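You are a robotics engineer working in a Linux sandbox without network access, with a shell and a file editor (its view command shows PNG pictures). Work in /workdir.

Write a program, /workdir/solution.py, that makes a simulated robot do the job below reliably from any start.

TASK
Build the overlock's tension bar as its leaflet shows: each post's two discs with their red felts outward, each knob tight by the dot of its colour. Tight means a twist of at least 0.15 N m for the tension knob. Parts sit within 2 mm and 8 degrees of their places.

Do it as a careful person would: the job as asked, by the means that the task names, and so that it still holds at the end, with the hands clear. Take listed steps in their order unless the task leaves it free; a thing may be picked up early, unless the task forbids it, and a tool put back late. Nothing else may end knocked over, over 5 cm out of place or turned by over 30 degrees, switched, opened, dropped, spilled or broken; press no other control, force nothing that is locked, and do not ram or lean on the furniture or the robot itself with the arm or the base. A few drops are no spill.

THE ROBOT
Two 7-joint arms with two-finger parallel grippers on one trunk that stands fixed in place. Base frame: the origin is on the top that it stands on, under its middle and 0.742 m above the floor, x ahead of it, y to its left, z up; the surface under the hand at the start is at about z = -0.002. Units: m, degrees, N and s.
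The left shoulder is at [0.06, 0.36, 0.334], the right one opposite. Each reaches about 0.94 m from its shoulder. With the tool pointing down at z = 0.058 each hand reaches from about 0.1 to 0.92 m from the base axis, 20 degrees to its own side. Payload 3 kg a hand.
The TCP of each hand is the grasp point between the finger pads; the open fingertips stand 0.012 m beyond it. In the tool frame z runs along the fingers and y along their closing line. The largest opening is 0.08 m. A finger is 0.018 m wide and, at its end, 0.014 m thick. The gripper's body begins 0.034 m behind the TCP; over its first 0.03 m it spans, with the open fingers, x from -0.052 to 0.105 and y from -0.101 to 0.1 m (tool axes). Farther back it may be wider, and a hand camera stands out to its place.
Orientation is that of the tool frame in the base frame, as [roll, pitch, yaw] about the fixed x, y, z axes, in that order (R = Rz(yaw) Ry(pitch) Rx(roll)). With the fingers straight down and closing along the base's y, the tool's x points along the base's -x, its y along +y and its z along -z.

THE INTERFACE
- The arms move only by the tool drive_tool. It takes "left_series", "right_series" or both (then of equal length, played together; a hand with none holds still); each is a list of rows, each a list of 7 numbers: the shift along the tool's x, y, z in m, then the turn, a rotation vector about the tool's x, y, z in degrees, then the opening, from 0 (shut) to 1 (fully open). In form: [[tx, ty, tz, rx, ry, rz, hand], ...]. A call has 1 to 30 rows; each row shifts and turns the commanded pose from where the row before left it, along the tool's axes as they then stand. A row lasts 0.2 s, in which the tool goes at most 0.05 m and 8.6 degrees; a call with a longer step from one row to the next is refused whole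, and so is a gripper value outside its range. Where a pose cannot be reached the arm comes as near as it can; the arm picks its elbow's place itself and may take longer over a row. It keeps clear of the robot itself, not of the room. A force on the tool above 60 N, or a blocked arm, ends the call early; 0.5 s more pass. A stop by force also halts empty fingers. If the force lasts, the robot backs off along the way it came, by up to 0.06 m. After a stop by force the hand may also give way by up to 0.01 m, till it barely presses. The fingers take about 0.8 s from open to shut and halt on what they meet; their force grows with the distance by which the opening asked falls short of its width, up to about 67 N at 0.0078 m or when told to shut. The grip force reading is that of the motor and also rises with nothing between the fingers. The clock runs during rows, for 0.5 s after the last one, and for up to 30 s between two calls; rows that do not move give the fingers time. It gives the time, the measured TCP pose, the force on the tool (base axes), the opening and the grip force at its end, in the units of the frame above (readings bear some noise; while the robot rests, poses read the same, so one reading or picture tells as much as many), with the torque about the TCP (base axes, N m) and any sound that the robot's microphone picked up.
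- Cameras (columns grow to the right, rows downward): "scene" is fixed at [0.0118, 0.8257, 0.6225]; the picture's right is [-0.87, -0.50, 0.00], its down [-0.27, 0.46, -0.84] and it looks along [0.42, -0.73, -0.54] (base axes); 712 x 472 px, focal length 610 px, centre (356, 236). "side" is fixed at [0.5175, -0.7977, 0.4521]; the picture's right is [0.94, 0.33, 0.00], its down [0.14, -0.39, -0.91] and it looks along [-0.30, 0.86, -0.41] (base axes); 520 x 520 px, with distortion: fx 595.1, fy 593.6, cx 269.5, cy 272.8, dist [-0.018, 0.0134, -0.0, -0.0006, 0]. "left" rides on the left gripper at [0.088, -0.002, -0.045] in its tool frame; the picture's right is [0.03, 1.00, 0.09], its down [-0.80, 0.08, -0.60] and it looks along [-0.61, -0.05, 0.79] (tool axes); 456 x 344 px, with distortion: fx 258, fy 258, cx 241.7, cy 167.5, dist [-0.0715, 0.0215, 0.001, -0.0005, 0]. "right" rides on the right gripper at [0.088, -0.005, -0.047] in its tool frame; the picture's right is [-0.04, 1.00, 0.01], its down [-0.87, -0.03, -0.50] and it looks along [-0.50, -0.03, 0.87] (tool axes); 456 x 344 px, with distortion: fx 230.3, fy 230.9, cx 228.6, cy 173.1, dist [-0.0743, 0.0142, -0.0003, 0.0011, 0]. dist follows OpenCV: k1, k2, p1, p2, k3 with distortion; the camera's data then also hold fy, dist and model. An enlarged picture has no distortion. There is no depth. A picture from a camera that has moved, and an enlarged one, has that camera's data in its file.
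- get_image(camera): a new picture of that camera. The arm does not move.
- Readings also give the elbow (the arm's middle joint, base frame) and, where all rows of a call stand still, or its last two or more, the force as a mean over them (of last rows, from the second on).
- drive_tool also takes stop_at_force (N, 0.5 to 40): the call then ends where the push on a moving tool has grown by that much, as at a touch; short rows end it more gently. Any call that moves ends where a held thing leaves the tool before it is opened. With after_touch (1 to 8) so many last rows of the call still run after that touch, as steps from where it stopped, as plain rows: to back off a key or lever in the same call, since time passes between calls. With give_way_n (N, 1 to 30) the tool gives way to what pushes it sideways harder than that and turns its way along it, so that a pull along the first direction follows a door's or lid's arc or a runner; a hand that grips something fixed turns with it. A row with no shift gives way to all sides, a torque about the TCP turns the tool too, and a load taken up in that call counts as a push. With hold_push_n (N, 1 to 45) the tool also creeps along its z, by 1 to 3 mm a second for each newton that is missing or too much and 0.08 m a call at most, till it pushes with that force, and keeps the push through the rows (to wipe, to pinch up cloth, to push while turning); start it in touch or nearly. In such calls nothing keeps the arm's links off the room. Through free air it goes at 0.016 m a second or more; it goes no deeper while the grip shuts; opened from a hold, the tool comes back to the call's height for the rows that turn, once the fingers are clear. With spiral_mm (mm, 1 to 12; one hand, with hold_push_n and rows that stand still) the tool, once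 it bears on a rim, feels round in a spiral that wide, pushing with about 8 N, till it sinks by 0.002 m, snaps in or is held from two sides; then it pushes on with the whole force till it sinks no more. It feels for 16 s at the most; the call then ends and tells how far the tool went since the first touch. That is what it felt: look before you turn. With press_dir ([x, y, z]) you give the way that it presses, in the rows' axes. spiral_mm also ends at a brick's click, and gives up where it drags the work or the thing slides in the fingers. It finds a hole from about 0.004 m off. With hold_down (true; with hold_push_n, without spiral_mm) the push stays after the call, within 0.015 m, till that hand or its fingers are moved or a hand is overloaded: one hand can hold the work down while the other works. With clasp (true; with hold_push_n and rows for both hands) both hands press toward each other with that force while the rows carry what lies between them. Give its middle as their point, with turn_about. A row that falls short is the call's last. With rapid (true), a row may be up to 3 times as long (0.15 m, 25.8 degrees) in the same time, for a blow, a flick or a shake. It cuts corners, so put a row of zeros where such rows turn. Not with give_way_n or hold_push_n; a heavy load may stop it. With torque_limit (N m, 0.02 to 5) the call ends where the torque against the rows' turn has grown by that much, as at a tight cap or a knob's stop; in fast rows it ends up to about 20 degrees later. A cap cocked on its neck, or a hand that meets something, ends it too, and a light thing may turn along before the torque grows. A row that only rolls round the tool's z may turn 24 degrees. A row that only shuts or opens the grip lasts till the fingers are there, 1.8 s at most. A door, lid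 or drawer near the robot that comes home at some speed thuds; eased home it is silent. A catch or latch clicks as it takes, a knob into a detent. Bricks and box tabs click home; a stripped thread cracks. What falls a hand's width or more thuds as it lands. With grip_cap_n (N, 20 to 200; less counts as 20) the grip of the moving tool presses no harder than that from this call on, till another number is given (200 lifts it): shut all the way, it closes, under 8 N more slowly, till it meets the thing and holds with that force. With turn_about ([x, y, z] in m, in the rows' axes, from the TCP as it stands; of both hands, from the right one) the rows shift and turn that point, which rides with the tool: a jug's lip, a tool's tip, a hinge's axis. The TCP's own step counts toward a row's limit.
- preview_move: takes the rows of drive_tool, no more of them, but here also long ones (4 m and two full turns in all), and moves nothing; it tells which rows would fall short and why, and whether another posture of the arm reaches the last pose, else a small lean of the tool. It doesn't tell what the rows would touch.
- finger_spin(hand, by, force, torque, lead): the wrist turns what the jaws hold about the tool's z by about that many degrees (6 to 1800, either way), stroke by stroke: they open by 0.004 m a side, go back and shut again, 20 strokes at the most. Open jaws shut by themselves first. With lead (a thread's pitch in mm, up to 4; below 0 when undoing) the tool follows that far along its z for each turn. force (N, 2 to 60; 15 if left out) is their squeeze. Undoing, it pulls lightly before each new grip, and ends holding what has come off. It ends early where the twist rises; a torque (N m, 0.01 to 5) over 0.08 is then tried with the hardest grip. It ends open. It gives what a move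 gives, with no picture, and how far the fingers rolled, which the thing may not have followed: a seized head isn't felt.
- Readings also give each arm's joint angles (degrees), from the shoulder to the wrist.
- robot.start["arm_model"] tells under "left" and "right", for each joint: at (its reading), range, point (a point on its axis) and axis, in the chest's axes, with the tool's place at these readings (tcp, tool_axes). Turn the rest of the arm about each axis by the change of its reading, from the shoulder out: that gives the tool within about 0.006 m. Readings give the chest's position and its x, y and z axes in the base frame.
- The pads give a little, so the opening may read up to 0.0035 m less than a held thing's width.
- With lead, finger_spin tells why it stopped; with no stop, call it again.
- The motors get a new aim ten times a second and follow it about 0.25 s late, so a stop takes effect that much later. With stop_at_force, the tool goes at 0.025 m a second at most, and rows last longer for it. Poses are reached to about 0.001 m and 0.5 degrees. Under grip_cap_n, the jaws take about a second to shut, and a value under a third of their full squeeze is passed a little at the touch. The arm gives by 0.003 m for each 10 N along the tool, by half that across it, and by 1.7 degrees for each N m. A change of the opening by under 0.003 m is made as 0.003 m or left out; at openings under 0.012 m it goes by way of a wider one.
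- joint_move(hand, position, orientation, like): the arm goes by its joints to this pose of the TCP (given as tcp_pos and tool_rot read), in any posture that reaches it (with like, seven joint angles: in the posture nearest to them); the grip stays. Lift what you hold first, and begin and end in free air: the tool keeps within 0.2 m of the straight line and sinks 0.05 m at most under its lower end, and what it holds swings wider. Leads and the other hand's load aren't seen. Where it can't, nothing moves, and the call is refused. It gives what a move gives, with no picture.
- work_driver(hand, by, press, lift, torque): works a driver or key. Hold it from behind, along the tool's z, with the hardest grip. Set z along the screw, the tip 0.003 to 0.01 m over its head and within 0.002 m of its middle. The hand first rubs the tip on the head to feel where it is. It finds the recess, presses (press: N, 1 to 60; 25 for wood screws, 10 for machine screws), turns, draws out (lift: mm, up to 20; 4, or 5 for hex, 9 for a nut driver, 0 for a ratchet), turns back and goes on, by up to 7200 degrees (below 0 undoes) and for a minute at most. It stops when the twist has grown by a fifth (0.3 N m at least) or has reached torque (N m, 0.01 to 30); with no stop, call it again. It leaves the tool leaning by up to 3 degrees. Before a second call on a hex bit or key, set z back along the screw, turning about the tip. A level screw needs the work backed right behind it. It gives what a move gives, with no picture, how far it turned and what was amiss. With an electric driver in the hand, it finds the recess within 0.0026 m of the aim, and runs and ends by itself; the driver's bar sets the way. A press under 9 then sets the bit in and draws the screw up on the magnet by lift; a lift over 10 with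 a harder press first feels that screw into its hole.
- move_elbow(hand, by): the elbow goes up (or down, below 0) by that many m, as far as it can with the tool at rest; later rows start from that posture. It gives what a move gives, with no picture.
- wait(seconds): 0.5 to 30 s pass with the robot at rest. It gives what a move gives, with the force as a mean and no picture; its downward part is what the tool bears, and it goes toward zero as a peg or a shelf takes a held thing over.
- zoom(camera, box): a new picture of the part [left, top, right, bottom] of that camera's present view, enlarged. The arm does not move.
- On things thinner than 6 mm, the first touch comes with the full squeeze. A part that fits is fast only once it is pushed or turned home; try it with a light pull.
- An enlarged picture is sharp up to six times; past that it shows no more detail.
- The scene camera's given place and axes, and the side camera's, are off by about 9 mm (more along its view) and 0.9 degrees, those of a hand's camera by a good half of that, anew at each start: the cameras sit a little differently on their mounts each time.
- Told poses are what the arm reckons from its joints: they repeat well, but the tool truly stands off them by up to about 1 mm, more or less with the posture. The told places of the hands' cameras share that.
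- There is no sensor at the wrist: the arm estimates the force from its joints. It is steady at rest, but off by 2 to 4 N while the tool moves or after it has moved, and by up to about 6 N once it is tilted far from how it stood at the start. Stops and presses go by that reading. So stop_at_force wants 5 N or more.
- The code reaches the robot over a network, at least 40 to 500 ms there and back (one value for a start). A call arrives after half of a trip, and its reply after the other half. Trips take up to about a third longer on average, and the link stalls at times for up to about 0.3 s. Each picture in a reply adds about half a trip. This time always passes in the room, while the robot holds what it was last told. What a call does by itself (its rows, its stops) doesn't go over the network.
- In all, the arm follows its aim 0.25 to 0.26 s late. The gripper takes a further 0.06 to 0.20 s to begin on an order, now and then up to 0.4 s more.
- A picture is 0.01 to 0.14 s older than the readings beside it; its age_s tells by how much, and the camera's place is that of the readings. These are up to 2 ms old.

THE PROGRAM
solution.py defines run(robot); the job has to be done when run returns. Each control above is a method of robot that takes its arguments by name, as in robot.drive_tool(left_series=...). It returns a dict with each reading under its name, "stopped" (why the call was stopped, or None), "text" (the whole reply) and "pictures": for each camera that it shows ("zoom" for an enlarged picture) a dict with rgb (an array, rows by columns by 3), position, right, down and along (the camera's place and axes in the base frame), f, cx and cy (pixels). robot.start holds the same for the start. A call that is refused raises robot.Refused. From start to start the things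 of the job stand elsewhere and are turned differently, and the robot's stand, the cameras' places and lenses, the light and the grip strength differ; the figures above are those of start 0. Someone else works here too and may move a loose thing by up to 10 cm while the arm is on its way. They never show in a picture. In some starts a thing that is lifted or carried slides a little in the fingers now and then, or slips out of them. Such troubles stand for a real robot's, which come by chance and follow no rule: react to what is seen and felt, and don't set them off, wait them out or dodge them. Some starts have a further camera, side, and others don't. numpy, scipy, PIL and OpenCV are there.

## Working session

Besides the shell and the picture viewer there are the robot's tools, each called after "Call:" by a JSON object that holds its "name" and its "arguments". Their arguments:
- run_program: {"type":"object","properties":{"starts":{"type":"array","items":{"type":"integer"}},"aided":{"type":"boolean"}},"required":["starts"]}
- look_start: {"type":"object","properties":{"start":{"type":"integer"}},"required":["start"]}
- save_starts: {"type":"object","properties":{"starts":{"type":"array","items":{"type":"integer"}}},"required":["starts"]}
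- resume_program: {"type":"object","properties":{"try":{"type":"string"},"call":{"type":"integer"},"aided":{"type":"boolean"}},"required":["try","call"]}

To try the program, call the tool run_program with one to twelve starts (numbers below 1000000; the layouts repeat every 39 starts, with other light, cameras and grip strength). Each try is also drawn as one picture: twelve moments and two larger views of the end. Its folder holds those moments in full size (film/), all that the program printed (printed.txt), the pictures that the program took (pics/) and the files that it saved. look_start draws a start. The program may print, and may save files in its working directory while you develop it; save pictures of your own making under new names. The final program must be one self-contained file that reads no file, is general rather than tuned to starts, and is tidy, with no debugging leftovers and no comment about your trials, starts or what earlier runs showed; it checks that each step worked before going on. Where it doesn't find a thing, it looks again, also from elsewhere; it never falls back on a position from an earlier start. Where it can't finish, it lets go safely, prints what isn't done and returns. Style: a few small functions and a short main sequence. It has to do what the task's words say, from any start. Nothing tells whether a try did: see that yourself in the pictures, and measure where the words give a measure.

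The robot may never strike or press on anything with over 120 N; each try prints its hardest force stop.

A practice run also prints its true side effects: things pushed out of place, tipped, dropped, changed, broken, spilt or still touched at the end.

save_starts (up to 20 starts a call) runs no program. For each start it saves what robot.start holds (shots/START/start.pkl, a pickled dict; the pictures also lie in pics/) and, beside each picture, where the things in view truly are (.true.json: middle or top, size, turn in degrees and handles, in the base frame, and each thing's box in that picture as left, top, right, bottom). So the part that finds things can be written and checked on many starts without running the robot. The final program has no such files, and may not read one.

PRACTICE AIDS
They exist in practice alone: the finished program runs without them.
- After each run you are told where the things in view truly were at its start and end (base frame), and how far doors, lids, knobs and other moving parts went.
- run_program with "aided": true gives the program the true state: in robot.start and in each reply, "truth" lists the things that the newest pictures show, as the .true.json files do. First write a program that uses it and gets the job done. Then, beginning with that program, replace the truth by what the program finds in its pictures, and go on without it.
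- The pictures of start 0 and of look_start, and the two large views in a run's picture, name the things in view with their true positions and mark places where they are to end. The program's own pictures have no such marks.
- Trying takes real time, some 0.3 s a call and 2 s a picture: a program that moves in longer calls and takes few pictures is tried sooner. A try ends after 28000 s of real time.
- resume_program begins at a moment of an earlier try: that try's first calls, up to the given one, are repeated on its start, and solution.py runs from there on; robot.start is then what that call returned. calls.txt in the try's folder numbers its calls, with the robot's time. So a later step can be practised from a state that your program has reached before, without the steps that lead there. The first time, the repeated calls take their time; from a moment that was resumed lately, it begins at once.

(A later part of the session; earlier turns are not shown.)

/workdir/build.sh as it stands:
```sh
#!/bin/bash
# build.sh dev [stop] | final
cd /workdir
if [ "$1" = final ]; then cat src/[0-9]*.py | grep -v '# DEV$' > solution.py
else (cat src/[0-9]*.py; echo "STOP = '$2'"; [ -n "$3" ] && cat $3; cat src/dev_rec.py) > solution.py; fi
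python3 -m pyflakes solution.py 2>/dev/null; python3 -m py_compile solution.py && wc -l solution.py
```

```bash
cd /workdir && cat src/50_bench.py && cat src/dev_rec.py && cat tmp/cin.py && cp tmp/final_v5.py solution.py && for d in runs/077_*; do echo $d; grep -E "plan|HELD|no way|ALONE" $d/out.txt | cut -c1-220; done | head -120
```

```text
# ---------------------------------------------------------------- the work place, and getting about in it

def column(place, radius, height):
    """Points on the flank of an upright cylinder."""
    levels = np.linspace(height, 0, int(height / 0.02) + 1, endpoint=False)
    return np.concatenate([ring(radius, z, int(8 + radius / 0.004))[:, 0] + place for z in levels])


def hand_boxes(opening):
    """Low and high corners of the hand's body, its plug, camera and wrist, and the fingers' tips and roots."""
    y = opening / MM / 2
    body = [[(-32, -103, -95), (32, 103, -34)], [(-52, -40, -95), (-32, 40, -34)],
            [(32, -20, -85), (110, 20, -42)], [(-55, -55, -290), (55, 55, -95)]]
    finger = np.array([[(-9, y, -8), (9, y + 17, 12)], [(-11, y, -34), (11, y + 27, -8)]])
    return np.sort(np.concatenate([body, finger, finger * [1, -1, 1]]), axis=1) * MM


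def corners_of(boxes):
    return boxes[:, list(itertools.product((0, 1), repeat=3)), range(3)]


class Bench:
    """What the robot knows of its work place."""

    def __init__(self, robot):
        self.robot = robot
        self.arms = [Arm(robot, side) for side in ("left", "right")]
        self.bar, self.home, self.bar_shape, self.leaflets = None, None, BarShape(), None
        self.parts, self.tried, self.shunned = [], [], None
        self.held, self.gripped = None, None

    @property
    def table(self):
        return self.bar[2, 3] - BAR_TOP

    def other(self, arm):
        return self.arms[arm is self.arms[0]]

    def on_post(self, index, height):
        return apply(self.bar, FEET[index] + UP * height)

    def attempts(self, place, arm=None):
        """How often an arm, or either, has been sent to a place during this step."""
        return sum(arm in (None, other) and length((tool[:3, 3] - place)[:2]) < 0.02 for other, tool in self.tried)

    def over_bar(self, place):
        return all(abs(apply(inverse(self.bar), place)[:2]) < BLOCK[1, :2])

    def is_loose(self, place):
        """Whether a part at this place would be neither on a post nor inside the bar."""
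        sunk = self.over_bar(place) and place[2] < self.bar[2, 3] + BLOCK[1, 2]
        return length((apply(self.bar, FEET) - place)[:, :2]).min() > 16 * MM and not sunk

    def hides(self, place, arm, tool):
        """Whether the bar's block keeps a place from the camera of a hand in this pose."""
        sight = apply(inverse(self.bar), np.linspace(place, apply(tool, arm.camera[:3, 3]), 100))
        return np.all((sight > BLOCK[0]) & (sight < BLOCK[1]), 1).any()

    def obstacles(self, arm, target=None):
        """Points on all that the hand has to keep clear of, but for what is right at a target or bears it."""
        top = [(x, y, 0) for x in np.linspace(*BLOCK[:, 0] / MM, 27) for y in np.linspace(*BLOCK[:, 1] / MM, 9)]
        if target is not None and self.over_bar(target):
            top = []
        guides = [(x + side, 25.5, z) for x in FEET[:, 0] / MM for side in (-5, 5) for z in (8, 16)]
        things = [apply(self.bar, np.array(top + guides) * MM), column(UP * self.table, 0.075, 0.12)]
        for foot, stack in zip(apply(self.bar, FEET), self.bar_shape.stacks):
            things += [column(foot, 3 * MM, POSTS[0, 2]), column(foot, 13.5 * MM, stack)]
        things += [apply(part.pose, part.shape.edges[::5, 0] * MM) for part in self.parts]
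        things += [column(other.base, 0.095, 0.4) for other in self.arms] + [column(self.other(arm).base + UP * 0.17, 0.135, 0.23)]
        return np.concatenate([points for points in things if target is None or length((points - target)[:, :2]).max() > 19 * MM])

    def clearance(self, tool, opening, obstacles):
        """The hand's least distance from the obstacles, the leaflets and the table, where a board may lie; below 0 where they meet."""
        boxes = hand_boxes(opening)
        local = apply(inverse(tool), obstacles)
        local = local[length(local[:, :2]) < 0.14, None]
        outside = np.maximum(boxes[:, 0] - local, local - boxes[:, 1])
        gaps = length(np.maximum(outside, 0)) + np.minimum(outside.max(-1), 0)
        corners = apply(tool, corners_of(boxes))
        normal, offset = self.leaflets
        height = corners[:4, :, 2].min() - self.table
        return min(gaps.min(initial=1), (corners @ normal).min() - offset - 3 * MM, max(height - BOARD, min(height, MM)))


def holding(held, place, heading, axis=UP):
    """The tool's pose that puts a part (held: its pose in the tool) at a place, with its axis along a direction."""
    rotation = swing(UP, axis) @ swing(hanging(heading) @ held[:3, 2], UP) @ hanging(heading)
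    return pose(rotation, place - rotation @ held[:3, 3])


def strain(arm, tool):
    """How awkward a pose's distance is for an arm."""
    return np.interp(arm.reach(tool), [0.15, 0.16, 0.2, NEAREST_REACH - MM, NEAREST_REACH, 0.38, 0.62, 0.77, 0.81],
                     [50, 3.5, 2.8, 2.8, 1, 0, 0, 2.5, 50])


def awkwardness(bench, arm, tool, opening, obstacles):
    """How badly a pose suits an arm: by its reach, its wrist's range, the room about the hand and earlier failures."""
    twist = abs(wrap(arm.polar(tool)[3] - arm.middle_heading(tool, arm.reach(tool) < NEAREST_REACH)))
    room = bench.clearance(tool, opening, obstacles) / MM
    failures = sum(other is arm and length((old - tool)[:3, 3]) < 0.02 and length(turn_of(inverse(old) @ tool)) < 35 for other, old in bench.tried)
    return (strain(arm, tool) + np.interp(twist, [0, 110, 145, 170], [0, 0.5, 2, 50])
            + np.interp(room, [-20, 0, 2, 8], [80, 8, 2.5, 0]) + 2 * failures)


def route(bench, arm, goal):
    """Way points: up, across at a height that is clear, and down to the goal."""
    if arm.tucked:
        angles = [arm.polar(tool)[1::2] * arm.sign for tool in (arm.aim, goal)]
        return [arm.at(TUCKED_REACH, bearing, TRAVEL_HEIGHT, heading - bearing) for bearing, heading in angles] + [goal]
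    obstacles = bench.obstacles(arm)
    for height in np.arange(TRAVEL_HEIGHT, 0.3, 0.03):
        ways = [backed(arm.aim, height), backed(goal, height)]
        rooms = [bench.clearance(tool, arm.opening, obstacles) for tool in (ways[0], *arm.between(*ways, 0.03, 12))]
        if min(rooms) >= min(10 * MM, rooms[0] - 3 * MM, rooms[-1] - 3 * MM):
            break
    return ways + [goal]


def straighten(bench, arm):
    """Brings an arm back to the usual posture, over the middle of the table."""
    if arm.tucked:
        arm.move(route(bench, arm, arm.aim)[0])
        arm.swing_to(TUCKED_JOINTS)
        arm.swing_to(USUAL_JOINTS)
    else:
        _, bearing, _, heading = arm.polar(arm.aim) * arm.sign
        arm.go(*route(bench, arm, arm.at(0.48, -55, 0.19, heading - bearing)))
        arm.settle(USUAL_JOINTS)


def untuck(bench, arm):
    """Straightens an arm that is tucked or whose elbow has strayed."""
    elbow_lean = abs(np.sin(np.radians(arm.joints[1:3])).prod())
    if max(abs(arm.joints[[2, 4]])) > 60 or elbow_lean > 0.5:
        straighten(bench, arm)


def tuck(bench, arm, tool):
    """Tucks an arm, and swings it round by its joints till it faces a pose."""
    if arm.tucked:
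        arm.move(route(bench, arm, arm.aim)[0])
    else:
        straighten(bench, arm)
        arm.swing_to(TUCKED_JOINTS)
    _, bearing, _, heading = (arm.polar(tool) - arm.polar(arm.tool_at(TUCKED_JOINTS))) * arm.sign
    arm.swing_to(TUCKED_JOINTS + [-bearing, 0, 0, 0, 0, 0, np.clip(heading - bearing, -160, 160)])
    print("   tucked", arm.side, arm.joints)  # DEV


def park(bench, arm):
    if length(arm.place - arm.rest[:3, 3]) > 0.02:
        untuck(bench, arm)
        arm.go(*route(bench, arm, arm.rest))


def use(bench, arm, tool=None):
    """Sends the other arm to rest, and gives this one the posture that suits a pose."""
    park(bench, bench.other(arm))
    bench.arm = arm
    if tool is not None and arm.reach(tool) < NEAREST_REACH:
        tuck(bench, arm, tool)
    else:
        untuck(bench, arm)


def gets_to(bench, arm, tool, hover):
    """Readies an arm for a pose, and tells whether it gets there: from where it is, or else from the usual posture."""
    use(bench, arm, tool)
    above = shifted(tool, UP * hover)
    if arm.can_reach(*route(bench, arm, above), tool):
        return True
    if arm.tucked or length(arm.joints - USUAL_JOINTS) < 10:
        return False
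    print("   straighten", arm.side, arm.joints)  # DEV
    straighten(bench, arm)
    return arm.can_reach(*route(bench, arm, above), tool)


def approach(bench, options, opening, hover):
    """Takes the best of some options (arm, pose, extra cost) that is in reach, and readies its arm."""
    obstacles = {arm: bench.obstacles(arm, tool[:3, 3]) for arm, tool in {arm: tool for arm, tool, _ in options[::-1]}.items()}
    costs = [awkwardness(bench, arm, tool, opening, obstacles[arm]) + extra for arm, tool, extra in options]
    for index in np.argsort(costs)[:40]:
        arm, tool, _ = options[index]
        if costs[index] < 30 and gets_to(bench, arm, tool, hover):
            print("  option", arm.side, "cost %.1f (best %.1f) reach %.2f lean %.0f room %.1f" % (costs[index], min(costs), arm.reach(tool), angle_between(tool[:3, 2], -UP), bench.clearance(tool, opening, obstacles[arm]) * 1000), arm.polar(tool))  # DEV
            bench.tried.append((arm, tool))
            return tool
    bench.tried.append(options[0][:2])
    raise Trouble("no hand can get there")


import pickle as _pickle, time as _time, traceback as _tb
class Recorder:
    def __init__(s, robot):
        s._r = robot; s.start = robot.start; s.Refused = robot.Refused; s.log = [('start', {}, s._pack(robot.start), None)]; s.tag = None; s.kept = {}; s.truth = robot.start.get('truth'); s.t = 0
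    def _pack(s, r):
        r = dict(r); r['pictures'] = {k: dict(v, rgb=cv2.imencode('.jpg', v['rgb'], [cv2.IMWRITE_JPEG_QUALITY, 96, cv2.IMWRITE_JPEG_SAMPLING_FACTOR, cv2.IMWRITE_JPEG_SAMPLING_FACTOR_444])[1].tobytes()) for k, v in r.get('pictures', {}).items()}
        return r
    def __getattr__(s, name):
        f = getattr(s._r, name)
        def call(**kw):
            try: r = f(**kw)
            except s._r.Refused as e:
                s.log.append((name, kw, {'refused': str(e)}, s.tag)); raise
            s.log.append((name, kw, s._pack(r), s.tag)); s.truth = r.get('truth'); s.t = r.get('t', s.t); s.last = r
            return r
        return call
    def keep(s, key, value): s.kept[key] = value
    def save(s):
        _pickle.dump(s.kept, open('kept.pkl', 'wb'))
        _pickle.dump(s.log, open('log.pkl', 'wb'))
def fmt(P): return '%s ax %s' % ((P[:3, 3] * 1000).round(2), np.degrees(np.arcsin(P[:2, 2])).round(1))
def name(p): return {FELT_UP: 'felt', DOME_UP: 'dome', SPRING: 'spri', KNOB: 'knob'}.get(p.shape, 'bonk')
def extra(r): return " ".join(l for l in r["text"].split("\n") if not l.startswith(("left", "right", "chest", "truth", "t:")))[:300]
def check(bench, part):
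    T = [t for t in bench.robot.truth or [] if 'centre' in t]
    if not T: return ''
    t = min(T, key=lambda t: length(t['centre'] - part.place)); d = (part.place - t['centre']) * 1000
    return 'TRUE %s %s %s' % (t['name'], t['tilt'], d.round(1)) if length(d[:2]) < 15 else 'TRUE none'
_run = run
def run(robot):
    np.set_printoptions(precision=4, suppress=True, linewidth=200)
    rec = Recorder(robot); t0 = _time.time()
    import builtins, io
    global print
    out = []
    def print(*a, **k):
        out.append('[%d %.0fs] ' % (len(rec.log) - 1, rec.t) + ' '.join(map(str, a)))
    try: _run(rec)
    except Exception: out.append(_tb.format_exc()); out.append('CRASH ' + out[-1].strip().split('\n')[-1])
    finally:
        rec.save(); open('out.txt', 'w').write('\n'.join(out) + '\n'); builtins.print('real %.0f s' % (_time.time() - t0), out[-1][:100] if out else '')
import pickle,sys,numpy as np
L=pickle.load(open(sys.argv[1]+'/log.pkl','rb'))
def state(r,side):
    T=r.get('truth') or []
    bar=[t for t in T if t['name']=='tension bar']
    p=np.array(r[side+'_tcp_pos'])
    kn=[t for t in T if t['name']=='tension knob' and np.linalg.norm((np.array(t['centre'])-p)[:2])<0.02]
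    if not bar: return 'bar ?'
    return 'bar %.0f'%bar[0]['yaw']+(' knob-bar %.0f'%((kn[0]['yaw']-bar[0]['yaw'])%360) if kn else '')
for i,(n,kw,r,_) in enumerate(L):
    if 'hold_push_n' in kw:
        side='left' if 'left_series' in kw else 'right'
        print(i,side,'push %.0f'%kw['hold_push_n'],'|',state(L[i-2][2],side),'|',state(L[i-1][2],side),'|',state(r,side),'| tz',[L[j][2][side+'_wrist_torque'][2] for j in (i-2,i-1,i,i+1)],'F',r[side+'_wrist_force'],L[i+1][2][side+'_wrist_force'],'dz %.1f'%(1000*(r[side+'_tcp_pos'][2]-L[i-1][2][side+'_tcp_pos'][2])))
runs/077_start2028
[73 60s]    plan left [10.2  9.5] [0.095 0.066] [(np.float64(0.45), 0), (np.float64(0.62), 36)]
[73 60s]    plan right [-2.   1.3] [0.055 0.103] [(np.float64(0.33), 0), (np.float64(0.39), 36)]
[85 90s]    HELD [('left', array([  6.7,  14.9,  36.5, 154.9,  16. ,  44.4,  21.2]), array([-0. ,  0.9, -0.8]), [0.8, 0.0, 0.5]), ('right', array([ 17.7,   6.7,  39.5, 167.2, -28.4,   8.5,   3.9]), array([-1.9, -0.1,  2.
[90 103s]    plan left [10.   9.5] [0.095 0.066] [(np.float64(0.39), 0), (np.float64(0.62), 36)]
[90 103s]    plan right [-2.9  1.3] [0.055 0.103] [(np.float64(0.39), 0), (np.float64(0.39), 36)]
[94 108s]    plan left [-1.4 -2. ] [0.055 0.055] [(np.float64(0.34), 0), (np.float64(0.33), 0)]
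[94 108s]    plan right [10.6  8.8] [0.079 0.066] [(np.float64(0.45), 0), (np.float64(0.57), 36)]
[98 113s]    plan left [53.4 -2. ] [0.095 0.055] [(np.float64(0.29), 0), (np.float64(0.33), 0)]
[98 113s]    plan right [10.5  8.8] [0.079 0.066] [(np.float64(0.51), 0), (np.float64(0.57), 36)]
runs/077_start2029
[73 66s]    plan left [2.7 8.5] [0.055 0.055] [(np.float64(0.42), 0), (np.float64(0.57), 0)]
[73 66s]    plan right [-1.3  6.4] [0.055 0.055] [(np.float64(0.42), 0), (np.float64(0.49), 0)]
[85 101s]    HELD [('left', array([   8.7,   24.5,   25.4,  137.8,  -28.3,   22.3, -103.1]), array([-1.7,  0.1,  1.2]), [-0.3, 1.3, 0.2]), ('right', array([-68.4, -21.6, 137. , 149. ,  44.8,  20.9,   9.1]), array([ 0.5, 
[90 115s]    plan left [1.5 8.5] [0.055 0.055] [(np.float64(0.43), 0), (np.float64(0.57), 0)]
[90 115s]    plan right [-1.7  6.4] [0.055 0.055] [(np.float64(0.46), 0), (np.float64(0.49), 0)]
[94 120s]    plan left [ 5.8 -1.5] [0.055 0.048] [(np.float64(0.46), 0), (np.float64(0.4), 6)]
[94 120s]    plan right [8.3 2.2] [0.055 0.053] [(np.float64(0.52), 0), (np.float64(0.4), 12)]
[106 146s]    HELD [('left', array([  0.6,  23.7,  37.6, 142.9, -39.9,  22.5, -88. ]), array([-1.7,  0.4, -0.4]), [-0.6, 0.5, 0.4]), ('right', array([-81. , -18.8, 150.6, 152.9,  33.9,   8. ,  19.1]), array([-1. , -0.1, 
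[111 160s]    plan left [ 6.4 -1.5] [0.055 0.048] [(np.float64(0.49), 0), (np.float64(0.4), 6)]
[111 160s]    plan right [8.5 2.2] [0.055 0.053] [(np.float64(0.57), 0), (np.float64(0.4), 12)]
[123 186s]    HELD [('left', array([ -3.9,  26.9,  37. , 136.8, -37.5,  26.5, -96.7]), array([-0.3,  0. ,  1.8]), [0.2, 0.4, -0.5]), ('right', array([-78. , -19.5, 148.1, 152.6,  36.3,   8.8,  17.3]), array([-0.7, -0.6, 
runs/077_start2031
[73 72s]    plan left [55.4  6.4] [0.067 0.043] [(np.float64(0.29), 0), (np.float64(0.58), 24)]
[73 72s]    plan right [2.8 6.8] [0.067 0.043] [(np.float64(0.45), 0), (np.float64(0.45), 24)]
[85 108s]    HELD [('left', array([  30.1,   16.5,    8. ,  144.5,   14.3,   41.3, -162.6]), array([-0.5,  1.1, -0.8]), [2.5, -0.5, 4.2]), ('right', array([-45.2, -28.8, 130.1, 141.6,  50.4,  28.4,  50.2]), array([2.6, 0
[91 125s]    plan left [1.9 6.4] [0.055 0.043] [(np.float64(0.31), 0), (np.float64(0.58), 24)]
[91 125s]    plan right [0.6 6.8] [0.055 0.043] [(np.float64(0.48), 0), (np.float64(0.45), 24)]
[103 154s]    HELD [('left', array([ -20.8,   29.2,   52.8,  144.1,  -20. ,   42.3, -137.7]), array([ 0. ,  1.3, -1.4]), [3.0, -1.3, 2.4]), ('right', array([ 21.2,  28.6,  43.4, 138.1, -45.2,  27.5,  95.6]), array([-0.3,
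[109 171s]    plan left [6.9 2.3] [0.055 0.053] [(np.float64(0.34), 0), (np.float64(0.45), 12)]
[109 171s]    plan right [6.3 3.7] [0.055 0.082] [(np.float64(0.51), 0), (np.float64(0.33), 24)]
[113 176s]    plan left [7.  2.3] [0.055 0.053] [(np.float64(0.38), 0), (np.float64(0.45), 12)]
[113 176s]    plan right [6.8 3.7] [0.055 0.082] [(np.float64(0.54), 0), (np.float64(0.33), 24)]
[125 206s]    HELD [('left', array([ -72.2,  -21.5,  126.1,  154.5,   54.2,   21.2, -169.6]), array([-0.5,  1.7, -0.5]), [0.7, 0.3, 1.3]), ('right', array([109.3,  20.8, -27.9, 145.1,  -8.3,  17.1,  99.4]), array([0.7, 0
runs/077_start2033
[73 72s]    plan left [ 0.3 -2.6] [0.055 0.048] [(np.float64(0.38), 0), (np.float64(0.38), 6)]
[73 72s]    plan right [10.5  7.7] [0.095 0.066] [(np.float64(0.57), 0), (np.float64(0.53), 36)]
[85 105s]    HELD [('left', array([  9.7,  12.6,  22.5, 158.2, -25.2,  11.2, -45.8]), array([ 0.1, -0.3,  0.1]), [-1.6, 0.4, -0.6]), ('right', array([ 19.5,  17.2,  21.1, 155.8, -34.6,   4.4,  -3.4]), array([ 0.1, -0.9, 
[90 117s]    plan left [-0.5 -2.6] [0.055 0.048] [(np.float64(0.41), 0), (np.float64(0.38), 6)]
[90 117s]    plan right [10.4  7.7] [0.095 0.066] [(np.float64(0.51), 0), (np.float64(0.53), 36)]
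[102 142s]    HELD [('left', array([ 10.7,  16.8,  28.7, 152.3, -32.3,  15.2, -32.9]), array([-1. ,  0.3, -0.7]), [-1.4, 0.1, -1.0]), ('right', array([ 17.5,  17.7,  22.2, 155.3, -39. ,   4.8,  -0.2]), array([ 0.3, -1.4,
[107 154s]    plan left [8.8 9.6] [0.095 0.066] [(np.float64(0.44), 0), (np.float64(0.66), 36)]
[107 154s]    plan right [-2.6  0.2] [0.055 0.048] [(np.float64(0.45), 0), (np.float64(0.37), 6)]
[119 179s]    HELD [('left', array([ 12.8,  13.9,  22.7, 160.1,   4.3,   4.7, -71.9]), array([ 1.3, -0.1,  0.1]), [-2.2, 1.8, 0.5]), ('right', array([  6.8,  25.8,  39.9, 142.2, -44.2,  23.9,   7.8]), array([-0.4, -1.5, 
[124 192s]    plan left [9.3 9.6] [0.095 0.066] [(np.float64(0.49), 0), (np.float64(0.66), 36)]
[124 192s]    plan right [-2.4  0.2] [0.055 0.048] [(np.float64(0.4), 0), (np.float64(0.37), 6)]
[136 217s]    HELD [('left', array([ 11.2,  14.1,  23.5, 160.2,   0.6,   4.5, -69.2]), array([ 1.2, -0.2,  0.5]), [-0.8, 1.4, 0.2]), ('right', array([  0.5,  19.3,  40.2, 152.3, -44.1,  17.5,   4.2]), array([0.2, 0.1, 0.
runs/077_start2036
[73 60s]    plan left [52.9 -2.5] [0.095 0.048] [(np.float64(0.21), 0), (np.float64(0.39), 6)]
[73 60s]    plan right [10.4  8.9] [0.095 0.066] [(np.float64(0.58), 0), (np.float64(0.47), 36)]
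[77 72s]    plan left [52.5 -2.5] [0.095 0.048] [(np.float64(0.27), 0), (np.float64(0.39), 6)]
[77 72s]    plan right [10.3  8.9] [0.095 0.066] [(np.float64(0.52), 0), (np.float64(0.47), 36)]
[81 77s]    plan left [11.2 10.4] [0.095 0.09 ] [(np.float64(0.32), 0), (np.float64(0.62), 12)]
[81 77s]    plan right [-2.5  8.4] [0.055 0.121] [(np.float64(0.47), 0), (np.float64(0.32), 36)]
[85 82s]    plan left [10.5 10.4] [0.095 0.09 ] [(np.float64(0.38), 0), (np.float64(0.62), 12)]
[85 82s]    plan right [-2.3  8.4] [0.055 0.121] [(np.float64(0.41), 0), (np.float64(0.32), 36)]
runs/077_start2037
[73 66s]    plan left [-0.4  4.2] [0.055 0.043] [(np.float64(0.32), 0), (np.float64(0.46), 24)]
[73 66s]    plan right [5.6 8.4] [0.079 0.048] [(np.float64(0.44), 0), (np.float64(0.5), 6)]
[85 100s]    HELD [('left', array([ 17.4,   9.7,  38.2, 165.9, -44.1,   8.7,  73.1]), array([-0.1,  1.9, -1.8]), [0.9, 0.1, 1.8]), ('right', array([  20.4,   21.8,   24.2,  141.8,   37.5,   25.8, -130.7]), array([ 1.1, -
[90 114s]    plan left [-1.6  4.2] [0.055 0.043] [(np.float64(0.37), 0), (np.float64(0.46), 24)]
[90 114s]    plan right [4.5 8.4] [0.067 0.048] [(np.float64(0.43), 0), (np.float64(0.5), 6)]
[102 140s]    HELD [('left', array([ 15.3,  14. ,  37. , 157.9, -37.6,  14. ,  62.6]), array([ 0.2, -0. , -0.1]), [-0.1, 0.1, 1.5]), ('right', array([  16. ,   22.5,   28.2,  142.1,   33.7,   24.7, -128.2]), array([ 1.5,
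[107 153s]    plan left [8.3 4.8] [0.055 0.043] [(np.float64(0.42), 0), (np.float64(0.44), 24)]
[107 153s]    plan right [ 3.7 -0.4] [0.055 0.055] [(np.float64(0.44), 0), (np.float64(0.32), 0)]
[120 185s]    HELD [('left', array([   8.3,   20.8,   40.2,  148.4,  -41.8,   20.2, -119. ]), array([-0.5, -0.8,  2. ]), [0.9, -0.3, 0.7]), ('right', array([128.2,  27.1, -46. , 146.7, -15.7,  16.9, 110.9]), array([ 1.3,
[126 202s]    plan left [8.6 4.8] [0.055 0.043] [(np.float64(0.48), 0), (np.float64(0.44), 24)]
[126 202s]    plan right [ 4.5 -0.4] [0.055 0.055] [(np.float64(0.45), 0), (np.float64(0.32), 0)]
[138 228s]    HELD [('left', array([-19.4, -42.5, 108.6, 159.8,  85.3,  40. , -14.4]), array([ 1. , -0.4, -0.4]), [0.9, -0.1, 1.1]), ('right', array([ 143.8,  -77.7, -102.5,  138.8,  -91.2,   72.6,  -52.7]), array([ 0.4,
runs/077_start2038
[73 73s]    plan left [ 1.4 -2.5] [0.055 0.048] [(np.float64(0.47), 0), (np.float64(0.38), 18)]
[73 73s]    plan right [10.4  6.8] [0.095 0.066] [(np.float64(0.61), 0), (np.float64(0.57), 36)]
[85 106s]    HELD [('left', array([ -2.5,  23.3,  30.2, 140.5, -32. ,  22. , -52.6]), array([ 1.2, -0.8,  2.3]), [-1.3, -1.3, 0.9]), ('right', array([ 14. ,  23.9,  30.2, 152.9,  30.9, -13.3, -47.7]), array([ 1.7, -0.3, 
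[90 118s]    plan left [ 0.7 -2.5] [0.055 0.048] [(np.float64(0.49), 0), (np.float64(0.38), 18)]
[90 118s]    plan right [10.3  6.8] [0.095 0.066] [(np.float64(0.56), 0), (np.float64(0.57), 36)]
[102 143s]    HELD [('left', array([  1. ,  27.1,  33.7, 136.5, -36.5,  24.9, -42.6]), array([ 0.3, -0.1, -0.5]), [-0.2, 1.7, 0.6]), ('right', array([ 13. ,  24. ,  31. , 153. ,  31. , -13.3, -48.4]), array([ 1.6, -0.6, 
[107 156s]    plan left [ 7.7 10.1] [0.095 0.066] [(np.float64(0.51), 0), (np.float64(0.7), 36)]
[107 156s]    plan right [-2.5  1. ] [0.055 0.043] [(np.float64(0.5), 0), (np.float64(0.43), 24)]
[119 181s]    HELD [('left', array([  -3. ,   25.2,   34.9,  142.8,   52.5,    9.2, -116.5]), array([-0.3, -0.4,  0.1]), [-2.1, 0.9, 2.6]), ('right', array([  4.1,  29.1,  35.6, 134. , -38.9,  26.9,   0.2]), array([ 2.2,
[124 193s]    plan left [ 8.2 10.1] [0.095 0.066] [(np.float64(0.55), 0), (np.float64(0.7), 36)]
[124 193s]    plan right [-2.3  1. ] [0.055 0.043] [(np.float64(0.45), 0), (np.float64(0.43), 24)]
[136 218s]    HELD [('left', array([  -2.1,   24.8,   34. ,  142.6,   53.2,   10. , -117.1]), array([-0.2, -0.2,  0.5]), [-0.7, 1.0, 1.8]), ('right', array([ -0.5,  22.2,  34.7, 144.7, -37.4,  20.8,  -4.1]), array([ 0.2,
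runs/077_start2041
[73 60s]    plan left [ 3.7 -2.5] [0.055 0.055] [(np.float64(0.39), 0), (np.float64(0.38), 0)]
[73 60s]    plan right [9.5 5.4] [0.055 0.066] [(np.float64(0.56), 0), (np.float64(0.51), 36)]
[85 92s]    HELD [('left', array([ 19.2,  12.8,  16.3, 156.8, -16.8,  11.9, -84.8]), array([0.2, 0.7, 0.3]), [-1.2, 1.9, -0.8]), ('right', array([-64.1, -20.5, 139.6, 153.7,  51.5,  17. , -16.6]), array([ 1.8, -1.6, -2.2
[90 105s]    plan left [ 2.7 -2.5] [0.055 0.055] [(np.float64(0.38), 0), (np.float64(0.38), 0)]
[90 105s]    plan right [9.4 5.4] [0.055 0.066] [(np.float64(0.5), 0), (np.float64(0.51), 36)]
[94 110s]    plan left [6.  9.1] [0.079 0.053] [(np.float64(0.39), 0), (np.float64(0.6), 12)]
[94 110s]    plan right [-2.6  3.3] [0.055 0.043] [(np.float64(0.44), 0), (np.float64(0.38), 24)]
[106 134s]    HELD [('left', array([  26.9,   14.5,   10.7,  151.7,   63.4,   23.8, -144.7]), array([-1.1,  0.4,  0.4]), [0.4, -0.1, -1.8]), ('right', array([  5.5,  28.3,  47.2, 143.5, -52.4,  26.1,  54.8]), array([ 2.4
[111 147s]    plan left [6.9 9.1] [0.095 0.053] [(np.float64(0.41), 0), (np.float64(0.6), 12)]
[111 147s]    plan right [-2.5  3.3] [0.055 0.043] [(np.float64(0.38), 0), (np.float64(0.38), 24)]
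[123 172s]    HELD [('left', array([  28.9,   14.5,    8.8,  151.5,   63.5,   24.2, -144.5]), array([-1.3,  0. ,  0. ]), [0.8, -0.1, -0.3]), ('right', array([-63.2, -18.4, 138.2, 154.6,  46.3,  16.7, -12.5]), array([-0.1
runs/077_start2042
[73 60s]    plan left [5.8 6.2] [0.055 0.099] [(np.float64(0.52), 0), (np.float64(0.32), 18)]
[73 60s]    plan right [7.5 3.2] [0.055 0.048] [(np.float64(0.36), 0), (np.float64(0.46), 6)]
[85 98s]    HELD [('left', array([ 81.8,  19.1,  -0.4, 143.2, -19.4,  17.6, 101.4]), array([-2.1,  0. ,  1.8]), [-0.2, -2.7, -1.0]), ('right', array([ 135.1,  -52.1, -106.2,  153.5,  -84.5,   49.5,  -80.5]), array([ 1. ,
[91 113s]    plan left [5.2 6.2] [0.055 0.099] [(np.float64(0.49), 0), (np.float64(0.32), 18)]
[91 113s]    plan right [7.5 3.2] [0.055 0.048] [(np.float64(0.32), 0), (np.float64(0.46), 6)]
[99 127s]    no way right right hand would fall short: row 25 (row 25: the arm would meet the other arm; short by 0.017 m and 0.0 degrees; another posture of the arm reaches the last pose)
[103 137s]    plan left [2.3 7.1] [0.055 0.048] [(np.float64(0.48), 0), (np.float64(0.42), 18)]
[103 137s]    plan right [53.3  5.5] [0.055 0.048] [(np.float64(0.29), 0), (np.float64(0.54), 18)]
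[116 164s]    HELD [('left', array([ 77.1,  19.1,  -2.1, 141.3,   2. ,  19.4,  74.9]), array([ 0.1, -1.5,  2.6]), [0.0, -1.4, -1.5]), ('right', array([ 135.2,  -68.3, -105.4,  144.7,  -69.7,   67.9, -107.4]), array([0.3,
[122 179s]    plan left [3.4 7.1] [0.055 0.048] [(np.float64(0.46), 0), (np.float64(0.42), 18)]
[122 179s]    plan right [54.4  5.5] [0.055 0.048] [(np.float64(0.27), 0), (np.float64(0.54), 18)]
[135 206s]    HELD [('left', array([ 79.8,  18.2,   2. , 143.6,  -1.2,  18.4,  83.9]), array([-1.4,  1. ,  0.3]), [-1.0, -1.7, -1.2]), ('right', array([ 135.4,  -68.1, -105.5,  144.7,  -69.6,   67.7, -107.5]), array([-0.
runs/077_start2048
[73 79s]    plan left [6.1 8.6] [0.079 0.043] [(np.float64(0.44), 0), (np.float64(0.6), 24)]
[73 79s]    plan right [-1.8  4. ] [0.055 0.043] [(np.float64(0.35), 0), (np.float64(0.48), 24)]
[85 116s]    HELD [('left', array([  14.9,   23.1,   22.1,  138.9,   19.9,   34.9, -141.8]), array([ 2. ,  1.2, -2.8]), [0.4, 0.4, 0.4]), ('right', array([ 11.3,  14.8,  40.4, 159.7, -45.3,  13.1,  60.8]), array([-1.2, -
[90 132s]    plan left [4.9 8.6] [0.079 0.043] [(np.float64(0.43), 0), (np.float64(0.6), 24)]
[90 132s]    plan right [-2.4  4. ] [0.055 0.043] [(np.float64(0.41), 0), (np.float64(0.48), 24)]
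[102 159s]    HELD [('left', array([  14.1,   23.1,   22.8,  139. ,   18.5,   34.8, -140.7]), array([ 2.1,  2.1, -2.3]), [0.1, 1.1, -0.1]), ('right', array([  8.3,  20.9,  41.3, 150. , -45.7,  19.5,  57.7]), array([ 0.5,
[107 174s]    plan left [ 3.4 -1.8] [0.055 0.055] [(np.float64(0.43), 0), (np.float64(0.35), 0)]
[107 174s]    plan right [9.  4.9] [0.055 0.066] [(np.float64(0.47), 0), (np.float64(0.42), 36)]
[111 180s]    plan left [ 4.3 -1.8] [0.055 0.055] [(np.float64(0.43), 0), (np.float64(0.35), 0)]
[111 180s]    plan right [9.2 4.9] [0.055 0.066] [(np.float64(0.53), 0), (np.float64(0.42), 36)]
[123 207s]    HELD [('left', array([ 14.4,  19. ,  23.6, 147.2, -27.1,  17.4, -82.6]), array([ 2. ,  2.3, -1.6]), [-0.7, 1.1, -0.3]), ('right', array([-65.6, -16.6, 140.5, 158.5,  50.9,  13.7,  -8.9]), array([0. , 0. , 0
runs/077_start2053
```

```bash
cd /workdir && diff tmp/src_074/70_work.py src/70_work.py | grep '^<' | head -80
```

```text
< def refit_bar(bench, index):
<     """Measures the bar anew about one post; if it is not where it was, finds it again and gives up this attempt."""
<     guesses = [bench.bar] + [catch(bench.bar_shape, bench.bar, view, [4, 4, 0.01, 0.01, 0.01, 2], 10 * MM, (0,))[0] for view in views]
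< def cinch(arm, knob):
<     """Turns a knob a little with the hardest grip; returns the twist that leaves the wrist as the fingers open.
<     The hand presses down, with a share of what its grip can bear, so that the loose bar doesn't turn along."""
<     arm.creep(holding(KNOB_GRIP, knob.place, arm.polar(arm.pose)[3]), (0,))
<     arm.set_opening(0)
<     arm.roll([0] * 6 + [2] * 6, hold_push_n=max(0.3 * arm.squeeze, 1))
<     loaded = arm.twist
<     squeeze = arm.squeeze  # DEV
<     arm.set_opening(KNOB_GAP)
<     print("   cinch", squeeze, "twist %.2f" % (loaded - arm.twist))  # DEV
<     return loaded - arm.twist
< 
< 
< def tighten(bench, kind, index):
<     """Screws a knob down until the twist is measured with a margin; one that has come off is put on again first."""
<     print("TIGHTEN", index)  # DEV
<     if bench.bar_shape.stacks[index] < POST_TOP:
<         mount(bench, kind, KNOB, index)
<             arm.roll([-8] * 8)
<             if any(cinch(arm, knob) > TIGHT + margin for margin in TWIST_MARGINS):
<                 arm.go(shifted(arm.aim, UP * 0.035), step=0.01)
<                 return
<     raise Trouble("it does not get tight")
```

```bash
cd /workdir && ./build.sh dev both && cp -r src tmp/src_078
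```

```text
1664 solution.py
```

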